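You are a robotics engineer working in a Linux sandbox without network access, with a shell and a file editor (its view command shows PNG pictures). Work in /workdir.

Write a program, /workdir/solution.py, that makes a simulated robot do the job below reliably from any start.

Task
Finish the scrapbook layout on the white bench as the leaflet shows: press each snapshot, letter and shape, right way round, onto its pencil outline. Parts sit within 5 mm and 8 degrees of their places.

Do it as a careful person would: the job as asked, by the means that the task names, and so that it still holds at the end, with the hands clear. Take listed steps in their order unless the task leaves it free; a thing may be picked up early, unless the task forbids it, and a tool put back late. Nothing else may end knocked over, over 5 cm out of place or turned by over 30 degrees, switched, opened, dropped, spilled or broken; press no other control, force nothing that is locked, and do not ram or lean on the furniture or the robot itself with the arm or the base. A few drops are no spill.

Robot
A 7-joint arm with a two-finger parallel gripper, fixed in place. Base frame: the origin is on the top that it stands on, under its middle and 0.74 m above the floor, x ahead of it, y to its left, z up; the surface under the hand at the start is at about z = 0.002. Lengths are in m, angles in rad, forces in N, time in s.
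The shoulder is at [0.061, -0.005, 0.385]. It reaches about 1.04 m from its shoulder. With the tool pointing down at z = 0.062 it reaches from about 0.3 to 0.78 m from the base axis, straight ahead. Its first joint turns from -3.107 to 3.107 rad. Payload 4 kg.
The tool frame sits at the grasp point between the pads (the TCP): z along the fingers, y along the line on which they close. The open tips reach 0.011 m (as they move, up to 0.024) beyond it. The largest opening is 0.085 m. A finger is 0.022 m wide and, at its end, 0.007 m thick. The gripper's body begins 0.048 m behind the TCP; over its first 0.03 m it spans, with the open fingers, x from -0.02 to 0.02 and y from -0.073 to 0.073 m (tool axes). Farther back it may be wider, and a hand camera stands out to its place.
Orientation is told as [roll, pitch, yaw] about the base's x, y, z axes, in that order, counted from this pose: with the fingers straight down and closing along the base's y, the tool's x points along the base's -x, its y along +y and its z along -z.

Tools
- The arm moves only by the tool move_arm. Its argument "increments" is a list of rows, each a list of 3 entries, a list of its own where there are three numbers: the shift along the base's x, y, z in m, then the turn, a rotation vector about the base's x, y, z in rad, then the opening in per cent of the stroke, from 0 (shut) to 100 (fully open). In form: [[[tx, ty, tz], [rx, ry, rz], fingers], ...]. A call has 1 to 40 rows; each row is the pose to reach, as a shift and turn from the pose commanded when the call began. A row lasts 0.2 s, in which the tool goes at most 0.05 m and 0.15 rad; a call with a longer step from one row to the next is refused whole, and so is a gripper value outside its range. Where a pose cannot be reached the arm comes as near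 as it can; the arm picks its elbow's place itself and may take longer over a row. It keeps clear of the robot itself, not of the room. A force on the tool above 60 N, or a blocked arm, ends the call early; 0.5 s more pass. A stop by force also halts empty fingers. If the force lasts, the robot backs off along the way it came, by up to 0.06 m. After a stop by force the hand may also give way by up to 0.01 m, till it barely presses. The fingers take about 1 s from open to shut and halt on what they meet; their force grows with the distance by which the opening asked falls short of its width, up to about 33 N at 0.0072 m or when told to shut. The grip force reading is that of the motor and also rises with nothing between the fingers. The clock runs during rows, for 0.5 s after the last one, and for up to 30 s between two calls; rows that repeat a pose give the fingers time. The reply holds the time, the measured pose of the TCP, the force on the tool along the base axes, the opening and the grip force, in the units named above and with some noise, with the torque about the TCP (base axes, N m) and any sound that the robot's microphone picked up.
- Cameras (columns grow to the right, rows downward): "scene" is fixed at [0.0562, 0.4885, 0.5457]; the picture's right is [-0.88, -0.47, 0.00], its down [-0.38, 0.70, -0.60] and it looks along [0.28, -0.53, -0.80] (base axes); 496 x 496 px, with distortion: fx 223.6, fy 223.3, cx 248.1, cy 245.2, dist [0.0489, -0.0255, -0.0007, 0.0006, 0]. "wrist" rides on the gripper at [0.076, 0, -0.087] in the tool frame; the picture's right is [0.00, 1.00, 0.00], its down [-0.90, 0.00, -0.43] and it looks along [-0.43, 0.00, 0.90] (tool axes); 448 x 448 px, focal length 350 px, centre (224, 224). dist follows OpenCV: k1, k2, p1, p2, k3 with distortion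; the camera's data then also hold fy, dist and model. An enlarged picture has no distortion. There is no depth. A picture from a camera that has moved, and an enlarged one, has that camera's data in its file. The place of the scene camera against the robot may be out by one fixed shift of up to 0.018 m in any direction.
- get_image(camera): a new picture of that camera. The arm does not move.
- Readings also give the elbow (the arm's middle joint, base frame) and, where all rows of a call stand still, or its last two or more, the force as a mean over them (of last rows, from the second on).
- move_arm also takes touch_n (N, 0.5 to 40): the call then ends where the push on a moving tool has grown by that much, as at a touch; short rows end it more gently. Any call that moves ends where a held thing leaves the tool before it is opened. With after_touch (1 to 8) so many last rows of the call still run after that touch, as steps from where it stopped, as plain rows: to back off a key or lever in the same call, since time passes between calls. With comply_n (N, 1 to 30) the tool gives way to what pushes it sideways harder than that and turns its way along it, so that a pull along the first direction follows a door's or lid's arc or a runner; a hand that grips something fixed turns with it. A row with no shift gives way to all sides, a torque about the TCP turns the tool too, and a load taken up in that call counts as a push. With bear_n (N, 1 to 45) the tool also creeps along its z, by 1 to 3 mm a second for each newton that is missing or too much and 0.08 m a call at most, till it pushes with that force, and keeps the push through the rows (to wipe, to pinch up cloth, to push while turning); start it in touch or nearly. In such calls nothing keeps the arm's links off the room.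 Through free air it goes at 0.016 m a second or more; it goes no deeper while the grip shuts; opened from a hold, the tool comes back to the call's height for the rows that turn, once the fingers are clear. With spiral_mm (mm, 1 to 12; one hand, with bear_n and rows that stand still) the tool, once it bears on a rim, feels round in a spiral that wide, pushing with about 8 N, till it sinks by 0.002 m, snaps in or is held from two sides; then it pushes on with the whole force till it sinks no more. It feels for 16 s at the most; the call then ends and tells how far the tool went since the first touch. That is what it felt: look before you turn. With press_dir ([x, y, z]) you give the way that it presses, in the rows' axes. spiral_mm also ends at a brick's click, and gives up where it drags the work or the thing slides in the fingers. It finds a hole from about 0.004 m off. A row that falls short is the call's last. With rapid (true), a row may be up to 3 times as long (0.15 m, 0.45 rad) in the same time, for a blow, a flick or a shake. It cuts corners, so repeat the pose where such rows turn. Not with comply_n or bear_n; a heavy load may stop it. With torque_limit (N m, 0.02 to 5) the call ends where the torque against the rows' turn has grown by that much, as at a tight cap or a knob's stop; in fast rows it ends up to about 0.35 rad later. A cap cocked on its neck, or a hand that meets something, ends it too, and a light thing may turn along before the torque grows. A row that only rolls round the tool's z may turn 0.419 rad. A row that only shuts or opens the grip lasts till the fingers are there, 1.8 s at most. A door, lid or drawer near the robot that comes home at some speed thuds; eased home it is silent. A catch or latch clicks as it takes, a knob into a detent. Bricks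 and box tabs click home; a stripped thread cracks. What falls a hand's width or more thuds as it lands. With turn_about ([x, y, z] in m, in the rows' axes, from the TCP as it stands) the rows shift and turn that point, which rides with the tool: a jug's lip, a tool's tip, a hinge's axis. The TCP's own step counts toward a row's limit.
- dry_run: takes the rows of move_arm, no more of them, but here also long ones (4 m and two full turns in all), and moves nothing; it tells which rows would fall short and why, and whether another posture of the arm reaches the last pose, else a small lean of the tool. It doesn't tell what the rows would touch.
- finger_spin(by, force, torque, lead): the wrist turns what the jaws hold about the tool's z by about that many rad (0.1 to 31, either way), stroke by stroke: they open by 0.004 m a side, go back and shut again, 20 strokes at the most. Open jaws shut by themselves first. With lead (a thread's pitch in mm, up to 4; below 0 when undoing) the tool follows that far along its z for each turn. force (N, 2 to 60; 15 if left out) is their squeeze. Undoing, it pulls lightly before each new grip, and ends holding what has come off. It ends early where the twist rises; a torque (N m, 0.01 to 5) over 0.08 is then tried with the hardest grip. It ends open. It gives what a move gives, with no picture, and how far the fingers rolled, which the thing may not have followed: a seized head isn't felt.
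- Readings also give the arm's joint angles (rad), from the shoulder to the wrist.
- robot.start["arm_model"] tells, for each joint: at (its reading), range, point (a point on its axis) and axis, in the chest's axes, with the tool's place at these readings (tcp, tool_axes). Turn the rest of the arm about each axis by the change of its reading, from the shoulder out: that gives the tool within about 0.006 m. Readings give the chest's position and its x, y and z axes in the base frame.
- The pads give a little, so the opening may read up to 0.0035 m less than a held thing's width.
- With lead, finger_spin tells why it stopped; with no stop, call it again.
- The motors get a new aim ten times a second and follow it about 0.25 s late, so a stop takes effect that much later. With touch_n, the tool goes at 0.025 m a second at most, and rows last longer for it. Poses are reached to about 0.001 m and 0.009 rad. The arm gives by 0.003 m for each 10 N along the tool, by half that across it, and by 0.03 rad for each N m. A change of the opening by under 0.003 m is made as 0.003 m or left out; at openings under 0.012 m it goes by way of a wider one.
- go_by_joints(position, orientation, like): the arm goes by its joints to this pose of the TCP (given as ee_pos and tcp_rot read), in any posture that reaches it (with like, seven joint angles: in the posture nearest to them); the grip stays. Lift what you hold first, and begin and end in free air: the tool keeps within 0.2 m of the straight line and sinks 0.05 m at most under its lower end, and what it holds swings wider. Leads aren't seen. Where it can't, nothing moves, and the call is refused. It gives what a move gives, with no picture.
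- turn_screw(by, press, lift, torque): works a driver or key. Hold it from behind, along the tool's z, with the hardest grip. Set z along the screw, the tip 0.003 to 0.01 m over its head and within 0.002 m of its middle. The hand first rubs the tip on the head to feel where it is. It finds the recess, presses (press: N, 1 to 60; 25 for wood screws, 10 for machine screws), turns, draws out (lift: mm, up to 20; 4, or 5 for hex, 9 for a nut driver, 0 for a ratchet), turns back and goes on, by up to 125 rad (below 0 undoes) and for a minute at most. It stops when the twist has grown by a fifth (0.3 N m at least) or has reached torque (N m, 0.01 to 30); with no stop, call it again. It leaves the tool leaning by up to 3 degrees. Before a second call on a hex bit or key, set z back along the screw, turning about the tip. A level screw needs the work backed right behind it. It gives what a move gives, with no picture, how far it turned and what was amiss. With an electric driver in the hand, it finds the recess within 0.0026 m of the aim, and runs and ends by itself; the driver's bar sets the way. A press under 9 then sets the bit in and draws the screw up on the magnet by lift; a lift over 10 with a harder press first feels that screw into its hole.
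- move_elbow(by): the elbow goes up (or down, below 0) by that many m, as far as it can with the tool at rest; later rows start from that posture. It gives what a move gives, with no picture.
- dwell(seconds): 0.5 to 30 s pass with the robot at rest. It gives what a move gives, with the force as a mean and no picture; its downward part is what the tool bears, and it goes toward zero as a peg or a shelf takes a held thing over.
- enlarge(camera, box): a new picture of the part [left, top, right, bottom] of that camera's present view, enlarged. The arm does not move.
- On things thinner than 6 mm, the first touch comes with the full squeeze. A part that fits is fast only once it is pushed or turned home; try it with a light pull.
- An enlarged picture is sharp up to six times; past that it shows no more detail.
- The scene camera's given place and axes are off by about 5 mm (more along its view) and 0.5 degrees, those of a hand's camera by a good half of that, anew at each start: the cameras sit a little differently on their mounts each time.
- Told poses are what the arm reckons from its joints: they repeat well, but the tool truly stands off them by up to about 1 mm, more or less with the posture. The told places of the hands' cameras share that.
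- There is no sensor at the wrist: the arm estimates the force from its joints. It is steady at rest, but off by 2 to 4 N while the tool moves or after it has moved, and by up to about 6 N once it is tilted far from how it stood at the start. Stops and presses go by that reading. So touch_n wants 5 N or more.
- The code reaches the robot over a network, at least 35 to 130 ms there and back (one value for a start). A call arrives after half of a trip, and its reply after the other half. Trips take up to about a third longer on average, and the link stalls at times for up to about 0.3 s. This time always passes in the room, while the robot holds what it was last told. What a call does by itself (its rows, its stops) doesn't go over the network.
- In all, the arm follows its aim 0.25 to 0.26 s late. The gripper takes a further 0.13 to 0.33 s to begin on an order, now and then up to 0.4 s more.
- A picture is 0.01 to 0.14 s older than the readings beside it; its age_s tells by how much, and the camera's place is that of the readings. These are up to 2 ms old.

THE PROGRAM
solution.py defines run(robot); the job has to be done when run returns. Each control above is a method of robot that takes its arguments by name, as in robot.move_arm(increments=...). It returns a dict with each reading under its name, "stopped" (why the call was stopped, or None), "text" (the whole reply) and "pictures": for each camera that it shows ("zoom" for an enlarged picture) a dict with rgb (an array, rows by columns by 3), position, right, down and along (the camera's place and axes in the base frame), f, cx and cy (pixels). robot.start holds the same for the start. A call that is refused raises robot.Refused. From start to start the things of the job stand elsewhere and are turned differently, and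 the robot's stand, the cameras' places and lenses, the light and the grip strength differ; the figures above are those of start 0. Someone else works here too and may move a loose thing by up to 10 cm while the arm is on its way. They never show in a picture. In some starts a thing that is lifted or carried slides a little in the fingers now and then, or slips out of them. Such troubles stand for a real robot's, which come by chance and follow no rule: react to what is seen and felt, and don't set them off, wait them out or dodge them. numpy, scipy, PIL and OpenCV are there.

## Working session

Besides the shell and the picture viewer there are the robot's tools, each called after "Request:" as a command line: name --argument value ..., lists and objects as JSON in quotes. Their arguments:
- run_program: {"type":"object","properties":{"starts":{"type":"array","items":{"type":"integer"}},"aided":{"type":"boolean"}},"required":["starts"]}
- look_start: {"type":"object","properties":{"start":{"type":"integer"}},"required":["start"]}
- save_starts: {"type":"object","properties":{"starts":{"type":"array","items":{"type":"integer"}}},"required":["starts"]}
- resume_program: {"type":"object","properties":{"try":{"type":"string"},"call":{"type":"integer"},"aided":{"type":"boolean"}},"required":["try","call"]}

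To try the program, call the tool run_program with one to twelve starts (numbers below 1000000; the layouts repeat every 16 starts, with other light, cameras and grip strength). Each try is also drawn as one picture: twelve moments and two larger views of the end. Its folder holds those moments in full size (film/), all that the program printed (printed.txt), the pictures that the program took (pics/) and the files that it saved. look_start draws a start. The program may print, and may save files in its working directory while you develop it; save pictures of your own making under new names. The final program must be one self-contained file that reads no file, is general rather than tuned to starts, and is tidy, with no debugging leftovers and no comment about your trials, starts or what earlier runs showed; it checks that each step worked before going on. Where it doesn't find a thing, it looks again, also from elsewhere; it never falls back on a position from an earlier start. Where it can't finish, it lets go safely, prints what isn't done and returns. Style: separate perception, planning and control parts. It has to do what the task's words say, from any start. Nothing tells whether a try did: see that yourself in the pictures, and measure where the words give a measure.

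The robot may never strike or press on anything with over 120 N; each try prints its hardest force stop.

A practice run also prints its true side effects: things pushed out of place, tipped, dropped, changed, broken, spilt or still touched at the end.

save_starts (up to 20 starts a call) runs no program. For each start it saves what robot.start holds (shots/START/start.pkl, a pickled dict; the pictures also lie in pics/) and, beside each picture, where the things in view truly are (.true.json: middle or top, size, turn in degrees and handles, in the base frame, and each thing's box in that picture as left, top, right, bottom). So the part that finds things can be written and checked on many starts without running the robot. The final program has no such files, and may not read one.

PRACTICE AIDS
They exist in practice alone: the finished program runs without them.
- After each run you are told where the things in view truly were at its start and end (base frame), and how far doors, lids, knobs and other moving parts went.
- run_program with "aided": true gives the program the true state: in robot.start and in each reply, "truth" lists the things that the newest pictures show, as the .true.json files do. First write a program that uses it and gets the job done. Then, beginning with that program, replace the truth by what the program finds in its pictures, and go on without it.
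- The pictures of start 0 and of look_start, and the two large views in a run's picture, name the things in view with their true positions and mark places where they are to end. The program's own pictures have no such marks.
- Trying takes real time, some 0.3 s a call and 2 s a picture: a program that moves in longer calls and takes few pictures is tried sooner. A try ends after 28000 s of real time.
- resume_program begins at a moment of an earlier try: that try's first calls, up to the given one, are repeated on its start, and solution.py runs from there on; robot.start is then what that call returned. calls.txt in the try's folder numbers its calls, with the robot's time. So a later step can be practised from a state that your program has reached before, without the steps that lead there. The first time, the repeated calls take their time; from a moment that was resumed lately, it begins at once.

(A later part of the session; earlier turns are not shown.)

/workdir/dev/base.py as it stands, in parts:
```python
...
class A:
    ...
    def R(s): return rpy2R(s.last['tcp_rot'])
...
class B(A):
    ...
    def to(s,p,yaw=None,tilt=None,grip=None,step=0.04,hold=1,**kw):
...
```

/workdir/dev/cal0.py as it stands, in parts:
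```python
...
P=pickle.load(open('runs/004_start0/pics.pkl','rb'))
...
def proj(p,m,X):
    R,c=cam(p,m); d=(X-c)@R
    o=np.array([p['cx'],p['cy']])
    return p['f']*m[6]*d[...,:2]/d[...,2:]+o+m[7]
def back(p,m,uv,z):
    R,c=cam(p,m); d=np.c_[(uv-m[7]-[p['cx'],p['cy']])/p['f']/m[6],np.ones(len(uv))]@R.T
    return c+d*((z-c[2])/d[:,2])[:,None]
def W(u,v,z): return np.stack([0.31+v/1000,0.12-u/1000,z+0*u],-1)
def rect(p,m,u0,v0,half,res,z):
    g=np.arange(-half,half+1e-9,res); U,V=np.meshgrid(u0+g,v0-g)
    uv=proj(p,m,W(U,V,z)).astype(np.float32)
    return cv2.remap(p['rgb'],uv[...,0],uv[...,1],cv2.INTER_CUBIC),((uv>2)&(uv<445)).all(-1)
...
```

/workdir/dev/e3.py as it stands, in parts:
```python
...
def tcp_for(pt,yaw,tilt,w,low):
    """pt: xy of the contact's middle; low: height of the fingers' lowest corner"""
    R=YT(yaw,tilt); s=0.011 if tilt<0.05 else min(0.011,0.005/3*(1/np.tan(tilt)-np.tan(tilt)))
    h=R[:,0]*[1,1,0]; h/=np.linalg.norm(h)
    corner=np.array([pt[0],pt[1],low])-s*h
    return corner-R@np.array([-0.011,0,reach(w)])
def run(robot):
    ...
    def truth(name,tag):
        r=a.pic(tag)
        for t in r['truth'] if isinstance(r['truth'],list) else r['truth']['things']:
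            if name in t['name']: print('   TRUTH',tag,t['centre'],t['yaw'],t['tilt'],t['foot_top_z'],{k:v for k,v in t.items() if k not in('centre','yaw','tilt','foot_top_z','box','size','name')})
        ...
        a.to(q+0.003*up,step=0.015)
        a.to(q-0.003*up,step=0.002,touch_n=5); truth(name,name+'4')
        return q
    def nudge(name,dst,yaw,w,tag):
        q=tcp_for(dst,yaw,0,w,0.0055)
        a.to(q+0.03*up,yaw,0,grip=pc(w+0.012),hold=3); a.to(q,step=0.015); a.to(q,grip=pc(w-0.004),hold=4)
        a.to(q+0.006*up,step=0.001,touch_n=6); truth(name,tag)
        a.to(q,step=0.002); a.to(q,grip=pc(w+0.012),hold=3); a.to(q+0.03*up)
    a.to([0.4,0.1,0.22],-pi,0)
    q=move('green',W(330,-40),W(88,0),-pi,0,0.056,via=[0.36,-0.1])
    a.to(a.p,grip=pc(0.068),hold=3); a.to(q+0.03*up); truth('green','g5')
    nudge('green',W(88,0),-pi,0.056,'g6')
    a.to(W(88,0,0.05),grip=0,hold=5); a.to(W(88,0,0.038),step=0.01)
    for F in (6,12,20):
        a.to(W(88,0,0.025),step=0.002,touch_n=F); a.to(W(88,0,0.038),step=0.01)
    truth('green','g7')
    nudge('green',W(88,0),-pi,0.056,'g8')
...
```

View /workdir/v/a.png

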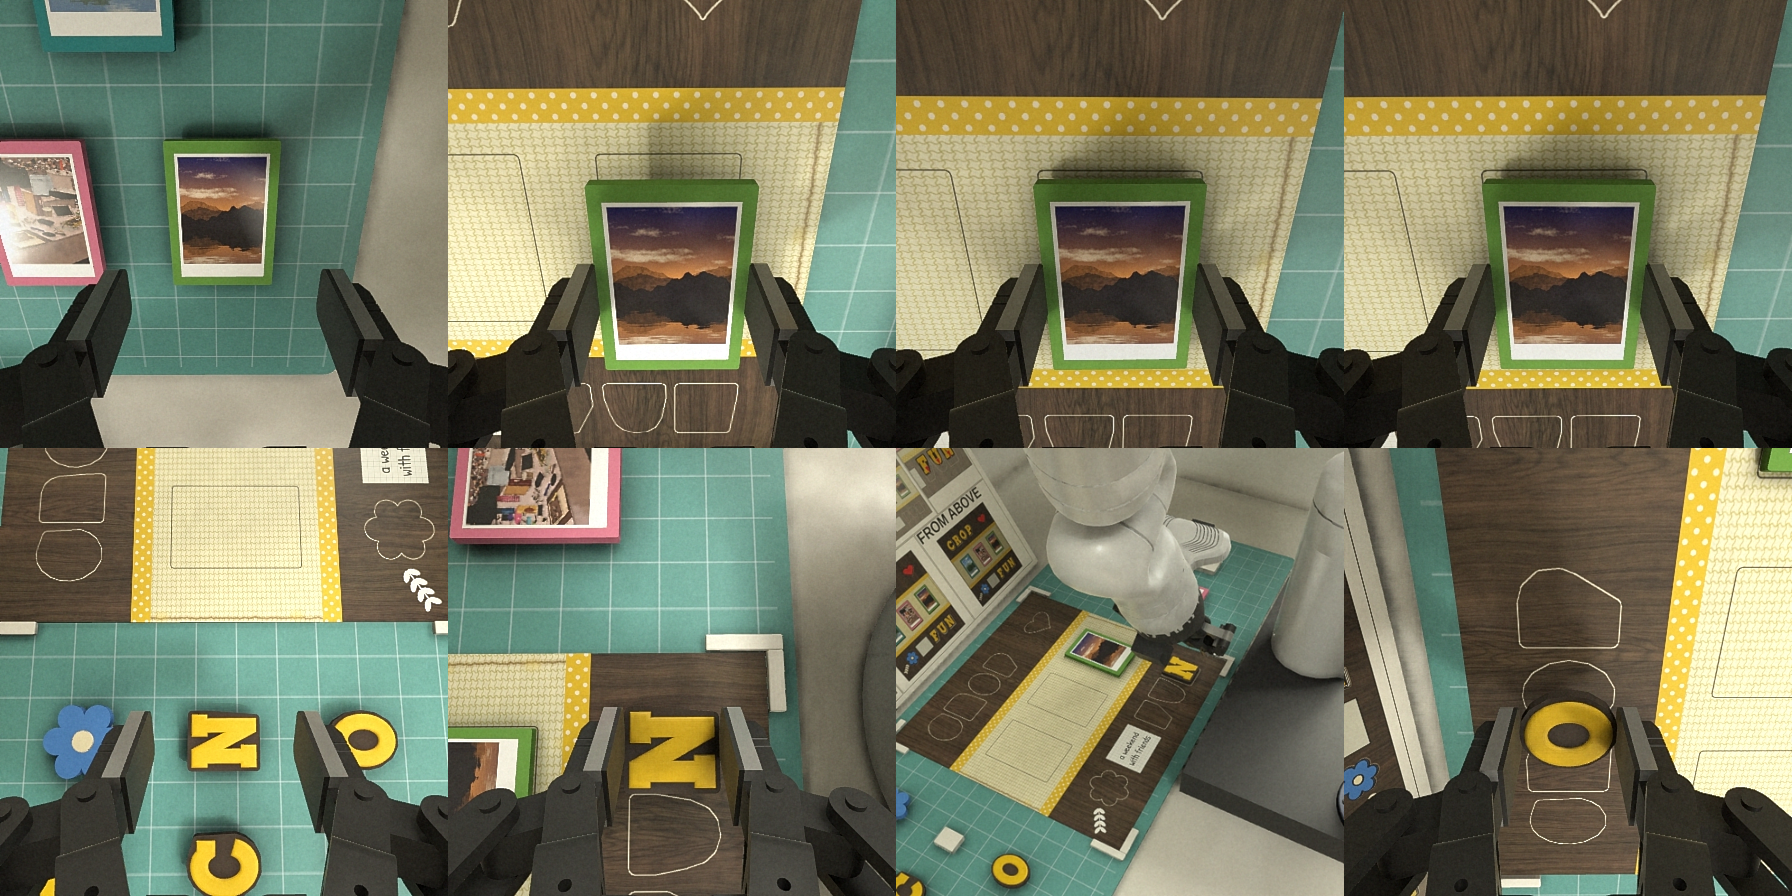

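```bash
cd /workdir && python3 - <<'EOF'
s=open('dev/e3.py').read()
head=s[:s.index("    a.to([0.4,0.1,0.22],-pi,0)")]
open('dev/e4.py','w').write(head+'''
    a.yaw=-1.5*pi; a.grip=pc(0.052)
    def F(tag):
        r=a.last=robot.dwell(seconds=0.8); print('   ',tag,r['ee_pos'],r['ft_force'],r['gripper_width'],r['grasp_force'],[x for x in r['text'].split('\\n') if 'sound' in x or 'hear' in x])
    def rel(d,grip=None,n=1,**kw):
        if grip is not None: a.grip=grip
        r=a.last=robot.move_arm(increments=[[list(d),[0,0,0],a.grip]]*n,**kw)
        ex=[x for x in r['text'].split('\\n') if not x.startswith(('t:','ee_pos','tcp_rot','ft_force','torque','gripper_w','grasp_f','joint','elbow','chest','mean f'))]
        if ex: print('   TEXT',ex)
    def pull(name,dst,yaw,w,squash,tag):
        q=tcp_for(dst,yaw,0,w,0.0055)
        a.to(q+0.03*up,yaw,0,grip=pc(w+0.012),hold=3); a.to(q,step=0.015); a.to(q,grip=pc(w-squash),hold=4)
        F('gripped')
        for k in range(6): rel([0,0,0.0006]); F('pull')
        truth(name,tag)
        rel([0,0,-0.0036]); a.to(q,grip=pc(w+0.012),hold=3); a.to(q+0.03*up)
    def press(dst,z,N,secs):
        a.to([dst[0],dst[1],z+0.04],grip=0,hold=5); a.to([dst[0],dst[1],z+0.028],step=0.01)
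        a.to([dst[0],dst[1],z+0.018],step=0.002,touch_n=5)
        rel([0,0,0],n=int(secs/0.2),bear_n=N); F('bearing'); F('bearing')
        a.to([dst[0],dst[1],z+0.04],step=0.01)
    O=W(-28.3,106.7)
    pull('sticker o',O,-1.5*pi,0.040,0.002,'a')
    press(O,0.011,8,3); pull('sticker o',O,-1.5*pi,0.040,0.002,'b')
    press(O,0.011,30,4); pull('sticker o',O,-1.5*pi,0.040,0.002,'c')
    G=W(88,0)
    a.to(G+0.07*up,-pi)
    press(G,0.010,12,3); pull('green',G,-pi,0.056,0.004,'d')
    press(G,0.010,35,4); pull('green',G,-pi,0.056,0.004,'e')
''')
EOF
cat dev/base.py dev/e4.py > solution.py
```

```text
(no output)
```

Request:
resume_program --try "runs/005_start0" --call 76 --aided true

```text
start 0: the program ran to its end; ended at 269 s after 129 calls; force stops 0; side effects: none; picture: runs/006_start0/film.png
truly, at the start (base frame, m): foam sticker c middle [0.318, 0.411, 0.014], turned -90.0 degrees; foam sticker r middle [0.396, 0.477, 0.014], turned -90.0 degrees; foam sticker o middle [0.24, 0.345, 0.014], turned -90.0 degrees; foam sticker p middle [0.318, 0.477, 0.014], turned -90.0 degrees; foam sticker f middle [0.24, 0.477, 0.014], turned -90.0 degrees; foam sticker u middle [0.396, 0.411, 0.014], turned -90.0 degrees; foam sticker n middle [0.318, 0.345, 0.014], turned -90.0 degrees; teal framed snapshot middle [0.39, -0.162, 0.014], turned -90.0 degrees; pink framed snapshot middle [0.27, -0.115, 0.014], turned -90.0 degrees; green framed snapshot middle [0.27, -0.21, 0.014], turned -90.0 degrees; red foam heart middle [0.237, 0.411, 0.014], turned -90.0 degrees; blue foam flower middle [0.396, 0.345, 0.015], turned -90.0 degrees; scrapbook layout leaflet middle [0.586, 0.114, 0.133], turned -89.0 degrees; pencil marked layout sheet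 middle [0.31, 0.12, 0.004], turned -90.0 degrees
truly, at the end (base frame, m): foam sticker c middle [0.318, 0.411, 0.014], turned -90.0 degrees; foam sticker r middle [0.396, 0.477, 0.014], turned -90.0 degrees; foam sticker o middle [0.417, 0.149, 0.008], turned -93.0 degrees; foam sticker p middle [0.318, 0.477, 0.014], turned -90.0 degrees; foam sticker f middle [0.24, 0.477, 0.014], turned -90.0 degrees; foam sticker u middle [0.396, 0.411, 0.014], turned -90.0 degrees; foam sticker n middle [0.204, 0.011, 0.008], turned -90.0 degrees; pink framed snapshot middle [0.27, -0.115, 0.014], turned -90.0 degrees; green framed snapshot middle [0.31, 0.032, 0.007], turned -90.0 degrees; red foam heart middle [0.237, 0.411, 0.014], turned -90.0 degrees; blue foam flower middle [0.396, 0.345, 0.015], turned -90.0 degrees; pencil marked layout sheet middle [0.31, 0.12, 0.004], turned -90.0 degrees; scrapbook layout leaflet middle [0.586, 0.114, 0.133], turned -89.0 degrees
.2 q [0.11, 0.83, -0.02, 2.5, -0.13, -0.18, -0.0] stop None t 234.0 ['mean force: [1.59, 0.19, 0.8]']
to [0.31  0.032 0.038] -3.14 0 -> [0.3094, 0.0319, 0.0375] rerr 0.004 F [1.5, 1.0, 0.9] w 0.0 26.1 q [0.09, 0.88, -0.04, 2.49, -0.12, -0.24, -0.0] stop None t 235.2 []
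to [0.31  0.032 0.028] -3.14 0 -> [0.3106, 0.0322, 0.0341] rerr 0.007 F [0.7, 1.8, 0.3] w 0.0 27.0 q [0.09, 0.89, -0.04, 2.49, -0.12, -0.24, 0.0] stop stopped in row 5: the force on the tool changed by as much as was asked; the commanded pose now lies on the row's line, as far along as the tool got t 236.8 ["stopped in row 5: the force on the tool changed by as much as was asked; the commanded pose now lies on the row's line, as far along as the tool got"]
    bearing [0.3108, 0.0323, 0.0337] [-0.4, 1.2, 35.8] 0.0 22.9 []
    bearing [0.3108, 0.0323, 0.0337] [-0.3, 1.3, 35.8] 0.0 22.8 []
to [0.31  0.032 0.05 ] -3.14 0 -> [0.3092, 0.0317, 0.037] rerr 0.005 F [1.3, 1.5, -1.9] w 0.0 26.6 q [0.1, 0.88, -0.03, 2.49, -0.12, -0.23, -0.0] stop None t 245.7 []
to [0.31   0.032  0.0556] -3.14 0 -> [0.31, 0.0323, 0.0564] rerr 0.004 F [1.0, 1.7, 0.2] w 0.068 0.5 q [0.1, 0.81, -0.03, 2.5, -0.12, -0.18, -0.0] stop None t 247.1 ['mean force: [1.68, 1.36, 0.21]']
to [0.31   0.032  0.0256] -3.14 0 -> [0.3102, 0.0318, 0.0249] rerr 0.004 F [3.3, -0.5, 0.6] w 0.068 0.0 q [0.1, 0.93, -0.04, 2.48, -0.12, -0.26, -0.0] stop None t 248.6 []
to [0.31   0.032  0.0256] -3.14 0 -> [0.3102, 0.0323, 0.0264] rerr 0.006 F [2.1, 1.3, 0.4] w 0.0559 18.7 q [0.09, 0.92, -0.04, 2.49, -0.11, -0.28, -0.0] stop None t 250.2 ['mean force: [2.4, 1.27, 0.49]']
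    gripped [0.3103, 0.0323, 0.0264] [2.0, 1.3, 0.4] 0.0559 18.6 []
    pull [0.3103, 0.0323, 0.0264] [2.1, 1.3, 0.4] 0.0559 18.2 []
    pull [0.3102, 0.0322, 0.0273] [1.7, 2.1, 0.1] 0.0559 18.4 []
    pull [0.3102, 0.0322, 0.0273] [1.7, 2.1, 0.1] 0.0559 18.5 []
    pull [0.3102, 0.032, 0.0282] [0.9, 2.6, 0.7] 0.0559 18.5 []
    pull [0.3103, 0.0322, 0.0293] [1.8, 2.1, 0.2] 0.0559 18.8 []
    pull [0.3103, 0.0322, 0.0293] [1.8, 2.0, 0.3] 0.0559 18.9 []
   TRUTH e [0.31, 0.032, 0.01] -90.0 0 [0.007, 0.013] {}
to [0.31   0.032  0.0256] -3.14 0 -> [0.3096, 0.0317, 0.0255] rerr 0.004 F [1.9, 1.0, -0.2] w 0.068 0.1 q [0.09, 0.93, -0.04, 2.48, -0.12, -0.27, -0.0] stop None t 268.0 ['mean force: [1.85, 0.94, -0.2]']
to [0.31   0.032  0.0556] -3.14 0 -> [0.3093, 0.0329, 0.0555] rerr 0.008 F [1.2, -0.2, -1.7] w 0.068 0.0 q [0.11, 0.81, -0.03, 2.5, -0.12, -0.17, 0.0] stop None t 269.0 []
```

```bash
cd /workdir && sed -e "s/stopped in row \([0-9]*\): the force on the tool changed by as much as was asked; the commanded pose now lies on the row's line, as far along as the tool got/TOUCH\1/g" -e 's/q \[[^]]*\] //' -e "s/'mean force[^']*'//" -e 's/stop None//' runs/006_start0/printed.txt | grep -v "^to.*\[\]$" | cut -c1-250 | head -56; grep -A3 bearing runs/006_start0/printed.txt | grep "^to" | cut -c1-120
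```

```text
    gripped [0.4169, 0.1484, 0.0281] [1.7, 1.0, 1.1] 0.0383 1.2 []
    pull [0.4168, 0.1485, 0.0288] [1.9, 0.2, -0.3] 0.0383 1.2 []
    pull [0.4168, 0.1485, 0.0288] [1.9, 0.1, -0.3] 0.0383 1.3 []
    pull [0.4168, 0.1484, 0.03] [2.5, 0.8, -0.7] 0.0383 1.2 []
    pull [0.4169, 0.1484, 0.0309] [2.8, -0.2, 0.0] 0.0383 1.0 []
    pull [0.4169, 0.1484, 0.031] [2.9, -0.2, -0.1] 0.0383 1.0 []
    pull [0.4166, 0.1483, 0.0318] [1.9, 0.4, 0.4] 0.0383 1.3 []
   TRUTH a [0.417, 0.148, 0.011] -90.0 0 [0.008, 0.015] {}
to [0.4167 0.1483 0.029 ] -4.71 0 -> [0.4171, 0.1482, 0.0353] rerr 0.004 F [1.3, 0.1, 0.3] w 0.0 23.0 stop TOUCH5 t 124.3 ["TOUCH5"]
    bearing [0.4174, 0.1483, 0.0352] [0.3, -0.5, 7.1] 0.0 22.5 []
    bearing [0.4175, 0.1483, 0.0352] [0.3, -0.5, 7.1] 0.0 23.3 []
to [0.4167 0.1483 0.0282] -4.71 0 -> [0.4164, 0.1481, 0.0281] rerr 0.002 F [3.7, 0.4, 0.0] w 0.0389 0.2 stop stopped in row 5: the held thing left the tool; the commanded pose is now the measured one t 137.1 [, 'stopped in row 5: the held thing left 
    gripped [0.4164, 0.1482, 0.0281] [3.7, 0.4, -0.1] 0.0389 0.8 []
    pull [0.4166, 0.1484, 0.0292] [2.5, 0.6, 0.1] 0.0389 1.0 []
    pull [0.4166, 0.1484, 0.0292] [2.6, 0.6, 0.1] 0.0389 1.4 []
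    pull [0.4166, 0.1481, 0.0301] [1.9, 0.6, 0.3] 0.0389 0.8 []
    pull [0.4166, 0.1481, 0.0301] [2.0, 0.6, 0.3] 0.0389 0.8 []
    pull [0.4168, 0.1482, 0.031] [2.6, 0.1, 1.4] 0.0389 1.0 []
    pull [0.4165, 0.1481, 0.0319] [2.3, 0.6, 0.3] 0.0389 0.8 []
   TRUTH b [0.416, 0.149, 0.011] -90.0 0 [0.008, 0.015] {}
to [0.4167 0.1483 0.029 ] -4.71 0 -> [0.4162, 0.1489, 0.0353] rerr 0.003 F [0.1, 1.5, 0.1] w 0.0 22.6 stop TOUCH5 t 160.5 ["TOUCH5"]
    bearing [0.4198, 0.1495, 0.0349] [-1.5, -1.4, 35.2] 0.0 22.8 []
    bearing [0.4198, 0.1496, 0.0349] [-1.3, -1.3, 35.1] 0.0 22.4 []
    gripped [0.4174, 0.1482, 0.0285] [1.5, 1.4, 2.1] 0.0383 1.6 []
    pull [0.4173, 0.1482, 0.0285] [1.4, 1.4, 2.1] 0.0383 2.3 []
    pull [0.4167, 0.1483, 0.0293] [1.5, 0.4, -0.3] 0.0383 0.5 []
    pull [0.4167, 0.1483, 0.0293] [1.5, 0.4, -0.3] 0.0383 1.6 []
    pull [0.4166, 0.1484, 0.0302] [2.6, 0.7, 0.0] 0.0383 1.3 []
    pull [0.4167, 0.1483, 0.0311] [1.5, 0.3, 0.0] 0.0383 1.7 []
    pull [0.4167, 0.1483, 0.0311] [1.5, 0.4, -0.1] 0.0383 1.7 []
   TRUTH c [0.417, 0.15, 0.01] -93.0 0 [0.007, 0.014] {}
to [0.31  0.032 0.028] -3.14 0 -> [0.3111, 0.0319, 0.0341] rerr 0.008 F [0.9, -0.5, 0.4] w 0.0 26.5 stop TOUCH5 t 200.8 ["TOUCH5"]
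    bearing [0.3112, 0.0319, 0.034] [0.6, -0.6, 11.4] 0.0 23.5 []
    bearing [0.3112, 0.0319, 0.034] [0.6, -0.6, 11.5] 0.0 23.1 []
    gripped [0.3105, 0.0312, 0.026] [2.7, 1.8, 1.3] 0.0559 17.5 []
    pull [0.3105, 0.0312, 0.026] [2.7, 1.8, 1.3] 0.0559 18.5 []
    pull [0.3104, 0.0313, 0.0268] [2.5, 1.2, 0.3] 0.0559 18.3 []
    pull [0.3104, 0.0311, 0.0278] [1.8, 0.4, -1.0] 0.0559 18.1 []
    pull [0.3104, 0.0311, 0.0278] [1.8, 0.4, -0.9] 0.0559 18.3 []
    pull [0.3105, 0.0312, 0.0288] [0.7, 0.1, -0.6] 0.0559 17.7 []
    pull [0.3105, 0.0312, 0.0297] [1.5, 0.3, -0.3] 0.0559 18.4 []
   TRUTH d [0.309, 0.031, 0.011] -91.0 0 [0.008, 0.014] {}
to [0.31  0.032 0.028] -3.14 0 -> [0.3106, 0.0322, 0.0341] rerr 0.007 F [0.7, 1.8, 0.3] w 0.0 27.0 stop TOUCH5 t 236.8 ["TOUCH5"]
    bearing [0.3108, 0.0323, 0.0337] [-0.4, 1.2, 35.8] 0.0 22.9 []
    bearing [0.3108, 0.0323, 0.0337] [-0.3, 1.3, 35.8] 0.0 22.8 []
    gripped [0.3103, 0.0323, 0.0264] [2.0, 1.3, 0.4] 0.0559 18.6 []
    pull [0.3103, 0.0323, 0.0264] [2.1, 1.3, 0.4] 0.0559 18.2 []
    pull [0.3102, 0.0322, 0.0273] [1.7, 2.1, 0.1] 0.0559 18.4 []
    pull [0.3102, 0.0322, 0.0273] [1.7, 2.1, 0.1] 0.0559 18.5 []
    pull [0.3102, 0.032, 0.0282] [0.9, 2.6, 0.7] 0.0559 18.5 []
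    pull [0.3103, 0.0322, 0.0293] [1.8, 2.1, 0.2] 0.0559 18.8 []
    pull [0.3103, 0.0322, 0.0293] [1.8, 2.0, 0.3] 0.0559 18.9 []
   TRUTH e [0.31, 0.032, 0.01] -90.0 0 [0.007, 0.013] {}
to [0.4167 0.1483 0.051 ] -4.71 0 -> [0.4158, 0.1487, 0.0476] rerr 0.008 F [1.4, 1.0, -0.2] w 0.0 26.6 q [0.66, 0.87, 0.
to [0.4167 0.1483 0.0582] -4.71 0 -> [0.4171, 0.1475, 0.058] rerr 0.002 F [1.6, 0.5, -0.8] w 0.0524 0.0 q [0.67, 0.85, 0
to [0.4167 0.1483 0.0282] -4.71 0 -> [0.4164, 0.1484, 0.028] rerr 0.002 F [2.5, 0.5, -0.6] w 0.0524 0.0 q [0.61, 0.92, 0
to [0.4167 0.1483 0.051 ] -4.71 0 -> [0.4139, 0.1473, 0.0376] rerr 0.006 F [1.7, 1.0, 0.4] w 0.0 24.9 q [0.63, 0.9, 0.34
to [0.4167 0.1483 0.0582] -4.71 0 -> [0.4164, 0.1486, 0.0576] rerr 0.004 F [2.4, 0.9, 0.3] w 0.0516 0.1 q [0.68, 0.85, 0
to [0.4167 0.1483 0.0282] -4.71 0 -> [0.4169, 0.1483, 0.0282] rerr 0.004 F [0.7, 1.4, -0.5] w 0.0521 0.0 q [0.6, 0.92, 0
to [0.31  0.032 0.05 ] -3.14 0 -> [0.3087, 0.0319, 0.0457] rerr 0.005 F [-0.3, 0.2, -0.5] w 0.0 26.1 q [0.1, 0.85, -0.03
to [0.31   0.032  0.0556] -3.14 0 -> [0.3104, 0.0321, 0.056] rerr 0.004 F [2.0, 0.9, 1.8] w 0.0689 0.0 q [0.1, 0.81, -0.
to [0.31   0.032  0.0256] -3.14 0 -> [0.3098, 0.0324, 0.0251] rerr 0.005 F [2.4, 1.2, -0.2] w 0.0689 0.1 q [0.09, 0.93, 
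to [0.31  0.032 0.05 ] -3.14 0 -> [0.3092, 0.0317, 0.037] rerr 0.005 F [1.3, 1.5, -1.9] w 0.0 26.6 q [0.1, 0.88, -0.03, 
to [0.31   0.032  0.0556] -3.14 0 -> [0.31, 0.0323, 0.0564] rerr 0.004 F [1.0, 1.7, 0.2] w 0.068 0.5 q [0.1, 0.81, -0.03
to [0.31   0.032  0.0256] -3.14 0 -> [0.3102, 0.0318, 0.0249] rerr 0.004 F [3.3, -0.5, 0.6] w 0.068 0.0 q [0.1, 0.93, -0
```

```bash
cd /workdir && cat > dev/model1.py <<'EOF'
import sys; sys.path.insert(0,'dev')
from cal0 import *
from scipy.ndimage import gaussian_filter1d,map_coordinates
O=pickle.load(open('dev/outlines.pkl','rb'))
CEN=dict(C=(-108.3,106.7),R=(-68.3,106.7),O=(-28.3,106.7),P=(11.4,106.7),heart=(99.4,104.3),flower=(-89.6,-106.7),F=(28.4,-106.7),U=(68.3,-106.7),N=(108.3,-106.7),teal=(-88,0),pink=(0,0),green=(88,0))
O={k:o-(o.min(0)+o.max(0))/2 for k,o in O.items()}
m=np.array([0,0,0,0,0,0,1,-0.5]); 
def templ(k,half,res):
    n=int(round(2*half/res))+1; t=np.zeros((n,n),np.uint8)
    cv2.polylines(t,[np.round(np.c_[O[k][:,0]+half,half-O[k][:,1]]/res*16).astype(np.int32)],True,255,1,cv2.LINE_AA,4)
    return cv2.GaussianBlur(t.astype(np.float32),(0,0),2)*(-1 if k in('teal','pink','green') else 1)
x=np.zeros(10); x[8]=0.004
for it in range(2):
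    obs=[]
    for k,(u,v) in CEN.items():
        h=44 if k in('teal','pink','green') else 24
        for i in range(4):
            for j in range(6):
                p=P[f'S{i}_{j}']; im,ok=rect(p,m,u,v,h+5,0.25,0.004)
                if not ok.all(): continue
                g=cv2.GaussianBlur(im.mean(2).astype(np.float32),(0,0),1.5); g-=cv2.GaussianBlur(g,(0,0),8)
                r=cv2.matchTemplate(g,templ(k,h,0.25),cv2.TM_CCOEFF_NORMED); _,s,_,(a,b)=cv2.minMaxLoc(r)
                if s<0.4 or not(0<a<40 and 0<b<40): continue
                dx=0.5*(r[b,a-1]-r[b,a+1])/(r[b,a-1]-2*s+r[b,a+1]); dy=0.5*(r[b-1,a]-r[b+1,a])/(r[b-1,a]-2*s+r[b+1,a])
                obs.append((k,f'S{i}_{j}',proj(p,m,W(np.array(u+(a+dx-20)*.25),np.array(v-(b+dy-20)*.25),0.004))))
    def res(x):
        mm=m.copy(); mm[:6]=x[:6]; c,s=np.cos(x[9]),np.sin(x[9])
        return np.concatenate([(back(P[n],mm,uv[None],x[8])[0]-W(np.array(c*CEN[k][0]-s*CEN[k][1]),np.array(s*CEN[k][0]+c*CEN[k][1]),0))[:2]-x[6:8] for k,n,uv in obs])*1000
    s=least_squares(res,x,loss='soft_l1',f_scale=0.2,x_scale=0.001); x=s.x; m[:6]=x[:6]
    print(len(obs),np.round(x,4),np.sqrt(np.mean(s.fun**2)))
K=np.array([o[0] for o in obs]); r=s.fun.reshape(-1,2)
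print({k:np.round(r[K==k].mean(0),2).tolist() for k in CEN if (K==k).any()})
Q=dict(C=(-291,8),R=(-357,86),O=(-225,-70),P=(-357,8),F=(-357,-70),U=(-291,86),N=(-225,8),heart=(-291,-73),flower=(-225,86))
G={}; vis=[]
for k,(u,v) in Q.items():
    half,res_=27,0.05
    im,ok=rect(P[f'L0_{k.lower()}'],m,u,v,half,res_,0.018 if k not in('heart','flower') else 0.0175); im=im.astype(np.float32)
    t=im@np.array({'heart':(1,-1,0),'flower':(-1,0,1)}.get(k,(.5,.5,-1)),np.float32); t=cv2.GaussianBlur(t,(0,0),2)
    hi=np.percentile(t,90); lo={'heart':-45,'flower':30}.get(k,20)
    cs,hier=cv2.findContours((t>(hi+lo)/2).astype(np.uint8),cv2.RETR_CCOMP,cv2.CHAIN_APPROX_NONE)
    cs=sorted([c for c in cs if cv2.contourArea(c)>2000],key=lambda c:-cv2.contourArea(c))
    ps=[cv2.approxPolyDP(c,4.5,True)[:,0] for c in cs]
    f=lambda p:np.c_[p[:,0]*res_-half,half-p[:,1]*res_]
    o=f(cs[0][:,0]); lo,hi=o.min(0),o.max(0); c0=(lo+hi)/2
    G[k]=[f(p)-c0 for p in ps]
    print(k,'centre',np.round(c0,2),'size',np.round(hi-lo,2),'outline',np.round(np.ptp(O[k],axis=0),2),[len(p) for p in ps])
    v_=im.astype(np.uint8).copy(); cv2.polylines(v_,ps,True,(255,0,255),2)
    cv2.polylines(v_,[np.round(np.c_[O[k][:,0]+c0[0]+half,half-O[k][:,1]-c0[1]]/res_).astype(np.int32)],True,(255,255,255),2)
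    vis.append(cv2.resize(v_,(400,400),interpolation=cv2.INTER_AREA))
pickle.dump((G,O),open('dev/glyphs.pkl','wb'))
for k,(u,v) in dict(teal=(282,80),pink=(235,-40),green=(330,-40)).items():
    im,ok=rect(P[f'P0_{k}'],m,u,v,48,0.1,0.017); g=im.astype(np.float32)
    for name,prof in (('u',g[700:740].mean(0)),('v',g[::-1,320:340].mean(1))):
        d=np.linalg.norm(np.diff(cv2.GaussianBlur(prof[None],(0,0),1.5)[0],axis=0),axis=1)
        print(k,name,[round((i+.5)*0.1-48,1) for i in range(2,len(d)-2) if d[i]>7 and d[i]==d[max(0,i-4):i+5].max() and abs(i*.1-48)>20])
vis.append(cv2.resize(im,(400,400),interpolation=cv2.INTER_AREA))
cv2.imwrite('v/a.png',np.vstack([np.hstack(vis[:5]),np.hstack(vis[5:])])[:,:,::-1])
EOF
python3 dev/model1.py
```

```text
39 [-0.0005  0.0001 -0.0035 -0.0005  0.0048  0.0032 -0.0003 -0.0019  0.0038
 -0.0026] 0.2405179889198892
39 [-0.0007  0.0001 -0.0036 -0.0005  0.0054  0.0036 -0.0003 -0.0018  0.0038
 -0.0027] 0.23594472305396233
{'C': [-0.01, -0.12], 'R': [-0.04, -0.05], 'O': [0.11, 0.0], 'heart': [0.15, -0.29], 'flower': [-0.28, 0.01], 'F': [-0.04, 0.2], 'U': [0.11, 0.15], 'N': [0.1, 0.17], 'teal': [-0.33, -0.06], 'green': [0.34, -0.04]}
C centre [ 1.68 -0.45] size [28.65 35.7 ] outline [35.01 41.56] [44]
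R centre [ 2.13 -0.85] size [28.85 35.8 ] outline [35.03 42.  ] [28, 8]
O centre [ 1.38 -0.03] size [28.85 35.75] outline [34.98 41.43] [32, 16]
P centre [ 2.03 -0.43] size [26.85 35.75] outline [32.8  41.82] [24, 7]
F centre [2.05 0.05] size [24.9 35.8] outline [31.19 42.  ] [21, 4]
U centre [ 1.68 -0.78] size [28.85 35.85] outline [35.   42.02] [33]
N centre [ 1.35 -0.4 ] size [28.9 35.8] outline [35. 42.] [25]
heart centre [1.68 0.55] size [43.85 31.7 ] outline [45.48 32.03] [40]
flower centre [ 1.38 -0.95] size [40.35 44.8 ] outline [41.6  45.39] [74, 17]
teal u [-26.2, -21.2, 23.2, 24.7, 29.7, 42.7, 43.4]
teal v [-35.1, -26.8, -20.8, 33.2, 34.7, 40.7]
pink u [-28.9, -28.1, -26.0, -21.1, 23.2, 24.9, 29.8]
pink v [-47.8, -40.5, -34.8, -26.1, 33.7, 35.1, 41.4]
green u [-28.2, -26.3, -21.4, 23.0, 24.5, 29.5]
green v [-35.0, -26.3, -24.5, -23.9, -22.3, -20.8, 25.8, 26.5, 33.5, 35.0, 41.1, 43.9]
```

View /workdir/v/a.png

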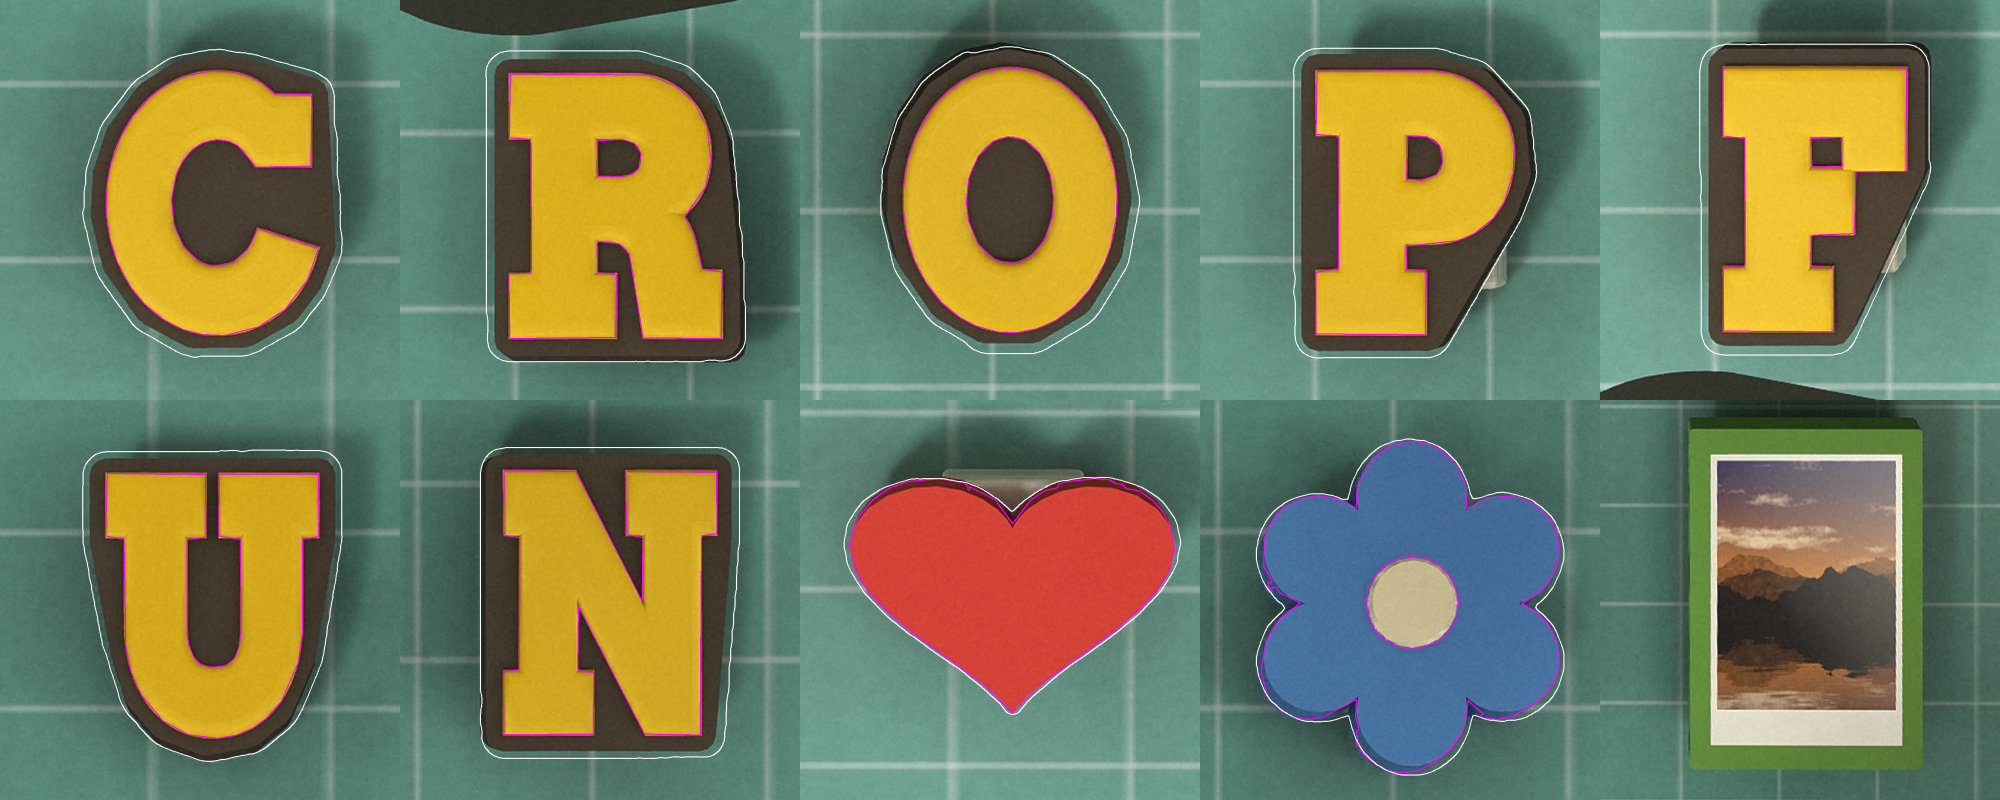

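```bash
cd /workdir && python3 - <<'EOF'
import pickle,json,numpy as np,cv2
ims=[]
for s in (0,1,3,7,9,5):
    d=pickle.load(open(f'shots/{s}/start.pkl','rb')); p=d['scene'] if 'scene' in d else d['pictures']['scene']
    T={t['name']:t for c in ['scene','wrist'] for t in json.load(open(f'shots/{s}/pics/000_{c}.true.json'))['things']}
    c=T['foam sticker c']; a=np.radians(c['yaw']); R=np.array([[np.cos(a),-np.sin(a)],[np.sin(a),np.cos(a)]]); o=np.array(c['centre'][:2])-R@[-0.291,0.008]
    print(s,o,c['yaw'])
    U,V=np.meshgrid(np.arange(-0.7,0.8,0.0025),np.arange(0.6,-0.55,-0.0025))
    X=np.dstack([np.dstack([U,V])@R.T+o,0*U]); A=np.array([p['right'],p['down'],p['along']]).T
    q=(X-p['position'])@A; n=q[...,:2]/np.maximum(q[...,2:],1e-3); r2=np.minimum((n**2).sum(-1,keepdims=True),2.4); n=n*(1+p['dist'][0]*r2+p['dist'][1]*r2**2)
    im=cv2.remap(p['rgb'],(n[...,0]*p['f']+p['cx']).astype('f4'),(n[...,1]*p['fy']+p['cy']).astype('f4'),1)[:,:,::-1].copy()
    for u in np.arange(-0.6,0.8,0.1):
        for v in np.arange(-0.5,0.6,0.1): cv2.circle(im,(int(round((u+.7)/.0025)),int(round((.6-v)/.0025))),3 if abs(u)+abs(v)<.01 else 1,(0,0,255),-1)
    b=R.T@([0.061,0]-o); cv2.circle(im,(int((b[0]+.7)/.0025),int((.6-b[1])/.0025)),94,(255,0,0),1)
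    ims.append(im)
cv2.imwrite('v/a.png',np.vstack([np.hstack(ims[:3]),np.hstack(ims[3:])]))
import sys; sys.path.insert(0,'dev')
G,O=pickle.load(open('dev/glyphs.pkl','rb'))
nom=dict(C=29,R=29,P=27,F=25,U=29,N=29,O=29)
for k in 'CRPFUN':
    sc=np.array([nom[k]-.1,35.9])/np.ptp(G[k][0],axis=0)
    for p in G[k]:
        q=cv2.approxPolyDP((p*sc).astype('f4'),0.3,True)[:,0]
        print(k,len(q),' '.join(f'{x:.1f},{y:.1f}' for x,y in q))
print(np.ptp(G['O'][1],axis=0),G['O'][1].mean(0))
from cal0 import *
m=np.array([-0.0007,0.0001,-0.0036,-0.0005,0.0054,0.0036,1,-0.5])
im,_=rect(P['L0_heart'],m,-291,-73,27,0.05,0.0175); t=cv2.GaussianBlur(im.astype('f4')@np.float32([1,-1,0]),(0,0),2)
thr=np.where(np.arange(t.shape[0])[:,None]<300,100,55)
c=max(cv2.findContours((t>thr).astype('u1'),0,1)[0],key=len)[:,0]; o=np.c_[c[:,0]*.05-27,27-c[:,1]*.05]; print(np.ptp(o,axis=0)); o-=(o.min(0)+o.max(0))/2
print('heart',' '.join(f'{x:.1f},{y:.1f}' for x,y in cv2.approxPolyDP(o.astype('f4'),0.15,True)[:,0]))
print('heart outline',' '.join(f'{x:.1f},{y:.1f}' for x,y in cv2.approxPolyDP(O['heart'].astype('f4'),0.15,True)[:,0]))
EOF
```

```text
0 [0.31 0.12] -90.0
1 [0.31 0.17] -90.0
3 [ 0.37457507 -0.06411122] -135.0
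7 [ 0.37457507 -0.06411122] -135.0
9 [0.31 0.02] -90.0
5 [0.31 0.12] -90.0
C 37 -0.4,18.0 -3.5,17.3 -6.3,16.0 -10.8,11.9 -12.4,9.2 -13.8,5.5 -14.4,-1.4 -12.9,-8.0 -11.1,-11.5 -9.3,-13.7 -6.6,-15.8 -4.0,-17.1 -1.2,-17.8 1.7,-18.0 6.3,-16.8 9.9,-14.4 13.0,-10.4 14.4,-6.1 6.2,-3.5 4.8,-6.2 2.8,-8.0 0.0,-8.5 -1.7,-8.0 -3.9,-5.9 -5.2,-3.0 -5.6,0.6 -4.9,4.0 -2.8,7.2 -1.4,8.2 0.6,8.6 3.5,7.8 6.0,4.9 13.4,5.0 13.5,14.3 13.2,14.8 8.5,14.8 4.8,17.3
R 25 -14.3,18.0 -14.4,9.3 -11.7,9.1 -11.4,-8.7 -11.7,-9.1 -14.5,-9.5 -14.4,-18.0 0.0,-17.8 0.1,-9.3 -2.5,-9.0 -2.2,-4.8 0.5,-5.1 1.8,-6.5 3.7,-17.9 14.3,-18.0 14.4,-8.9 11.7,-8.5 10.6,-3.8 9.4,-1.5 12.2,2.6 12.9,6.1 12.4,10.7 10.6,14.2 8.1,16.4 4.3,17.8
R 7 -2.5,8.9 0.8,9.1 2.5,8.5 3.4,7.2 3.1,5.1 1.0,4.0 -2.4,4.1
P 22 -13.3,18.0 -13.4,9.3 -10.7,9.2 -10.3,8.8 -10.4,-8.9 -13.4,-9.4 -13.4,-17.8 1.4,-17.9 1.5,-9.7 1.2,-9.2 -1.1,-9.0 -1.2,-5.9 5.7,-5.1 8.1,-4.1 10.6,-2.1 12.1,0.2 13.3,4.1 13.5,7.8 12.7,11.1 9.7,15.1 5.0,17.6 2.3,18.0
P 7 -1.0,9.1 1.6,9.0 3.3,7.9 3.8,5.5 2.9,3.9 0.8,3.1 -1.1,3.3
F 14 -12.2,18.0 -12.5,8.6 -9.5,8.3 -9.5,-8.8 -12.4,-9.5 -12.4,-17.8 2.3,-18.0 2.5,-9.3 -0.6,-9.0 -0.6,-5.1 5.3,-4.6 5.5,3.8 12.4,4.1 12.4,17.7
F 4 -0.6,8.3 3.5,8.4 3.7,4.5 -0.5,4.5
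U 28 -14.3,17.9 -14.5,9.5 -12.0,9.0 -11.8,-5.3 -11.0,-8.9 -9.6,-12.1 -6.7,-15.6 -3.2,-17.5 0.7,-18.0 5.5,-16.6 9.4,-13.0 11.6,-7.7 12.2,-3.7 12.2,8.9 14.4,9.4 14.4,17.8 0.9,17.8 0.9,9.5 3.8,8.9 3.9,-3.5 3.0,-7.2 1.8,-8.1 -0.4,-8.3 -2.4,-7.1 -3.4,-3.8 -3.4,8.9 -0.9,9.3 -0.9,17.8
N 21 -14.3,18.0 -14.4,9.5 -12.2,8.8 -12.3,-8.9 -14.2,-9.3 -14.4,-9.8 -14.4,-17.9 -2.3,-17.8 -2.2,-9.5 -4.4,-8.8 -4.3,-0.5 4.7,-17.8 12.2,-18.0 12.4,8.8 14.5,9.4 14.4,17.7 2.2,17.8 2.2,9.4 4.5,8.8 4.4,0.3 -4.7,17.9
[11.8  17.15] [0.04375  0.178125]
[43.85 30.6 ]
heart -21.9,7.4 -21.3,4.2 -19.6,1.2 -17.7,-0.8 -13.5,-4.4 -4.0,-11.4 -2.2,-12.9 -0.1,-15.3 2.3,-12.8 4.2,-11.1 13.6,-4.4 17.8,-0.7 19.6,1.2 21.2,4.0 21.9,6.9 21.3,9.9 20.1,12.0 19.8,12.0 16.6,14.1 13.6,15.1 10.4,15.3 6.9,14.8 4.5,13.8 1.8,12.0 1.4,12.0 0.1,10.2 -1.5,12.0 -1.8,12.0 -4.0,13.6 -6.5,14.6 -9.8,15.3 -13.6,15.1 -16.8,14.1 -19.8,12.0 -20.1,12.0 -21.4,9.9
heart outline 22.7,7.3 22.1,10.0 20.2,12.8 17.6,14.6 13.9,15.8 9.9,16.0 6.1,15.4 3.3,14.0 -0.1,11.5 -3.6,14.1 -6.0,15.2 -9.2,15.8 -12.9,15.8 -14.0,15.7 -17.3,14.7 -20.1,12.8 -22.2,9.8 -22.7,6.8 -21.9,3.4 -20.0,0.5 -18.0,-1.7 -14.4,-4.8 -7.0,-10.0 -2.3,-14.0 -0.7,-15.7 0.0,-16.0 0.8,-15.7 2.5,-13.8 5.7,-11.0 14.1,-4.9 17.3,-2.3 19.8,0.4 21.5,3.0 22.3,4.5
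```

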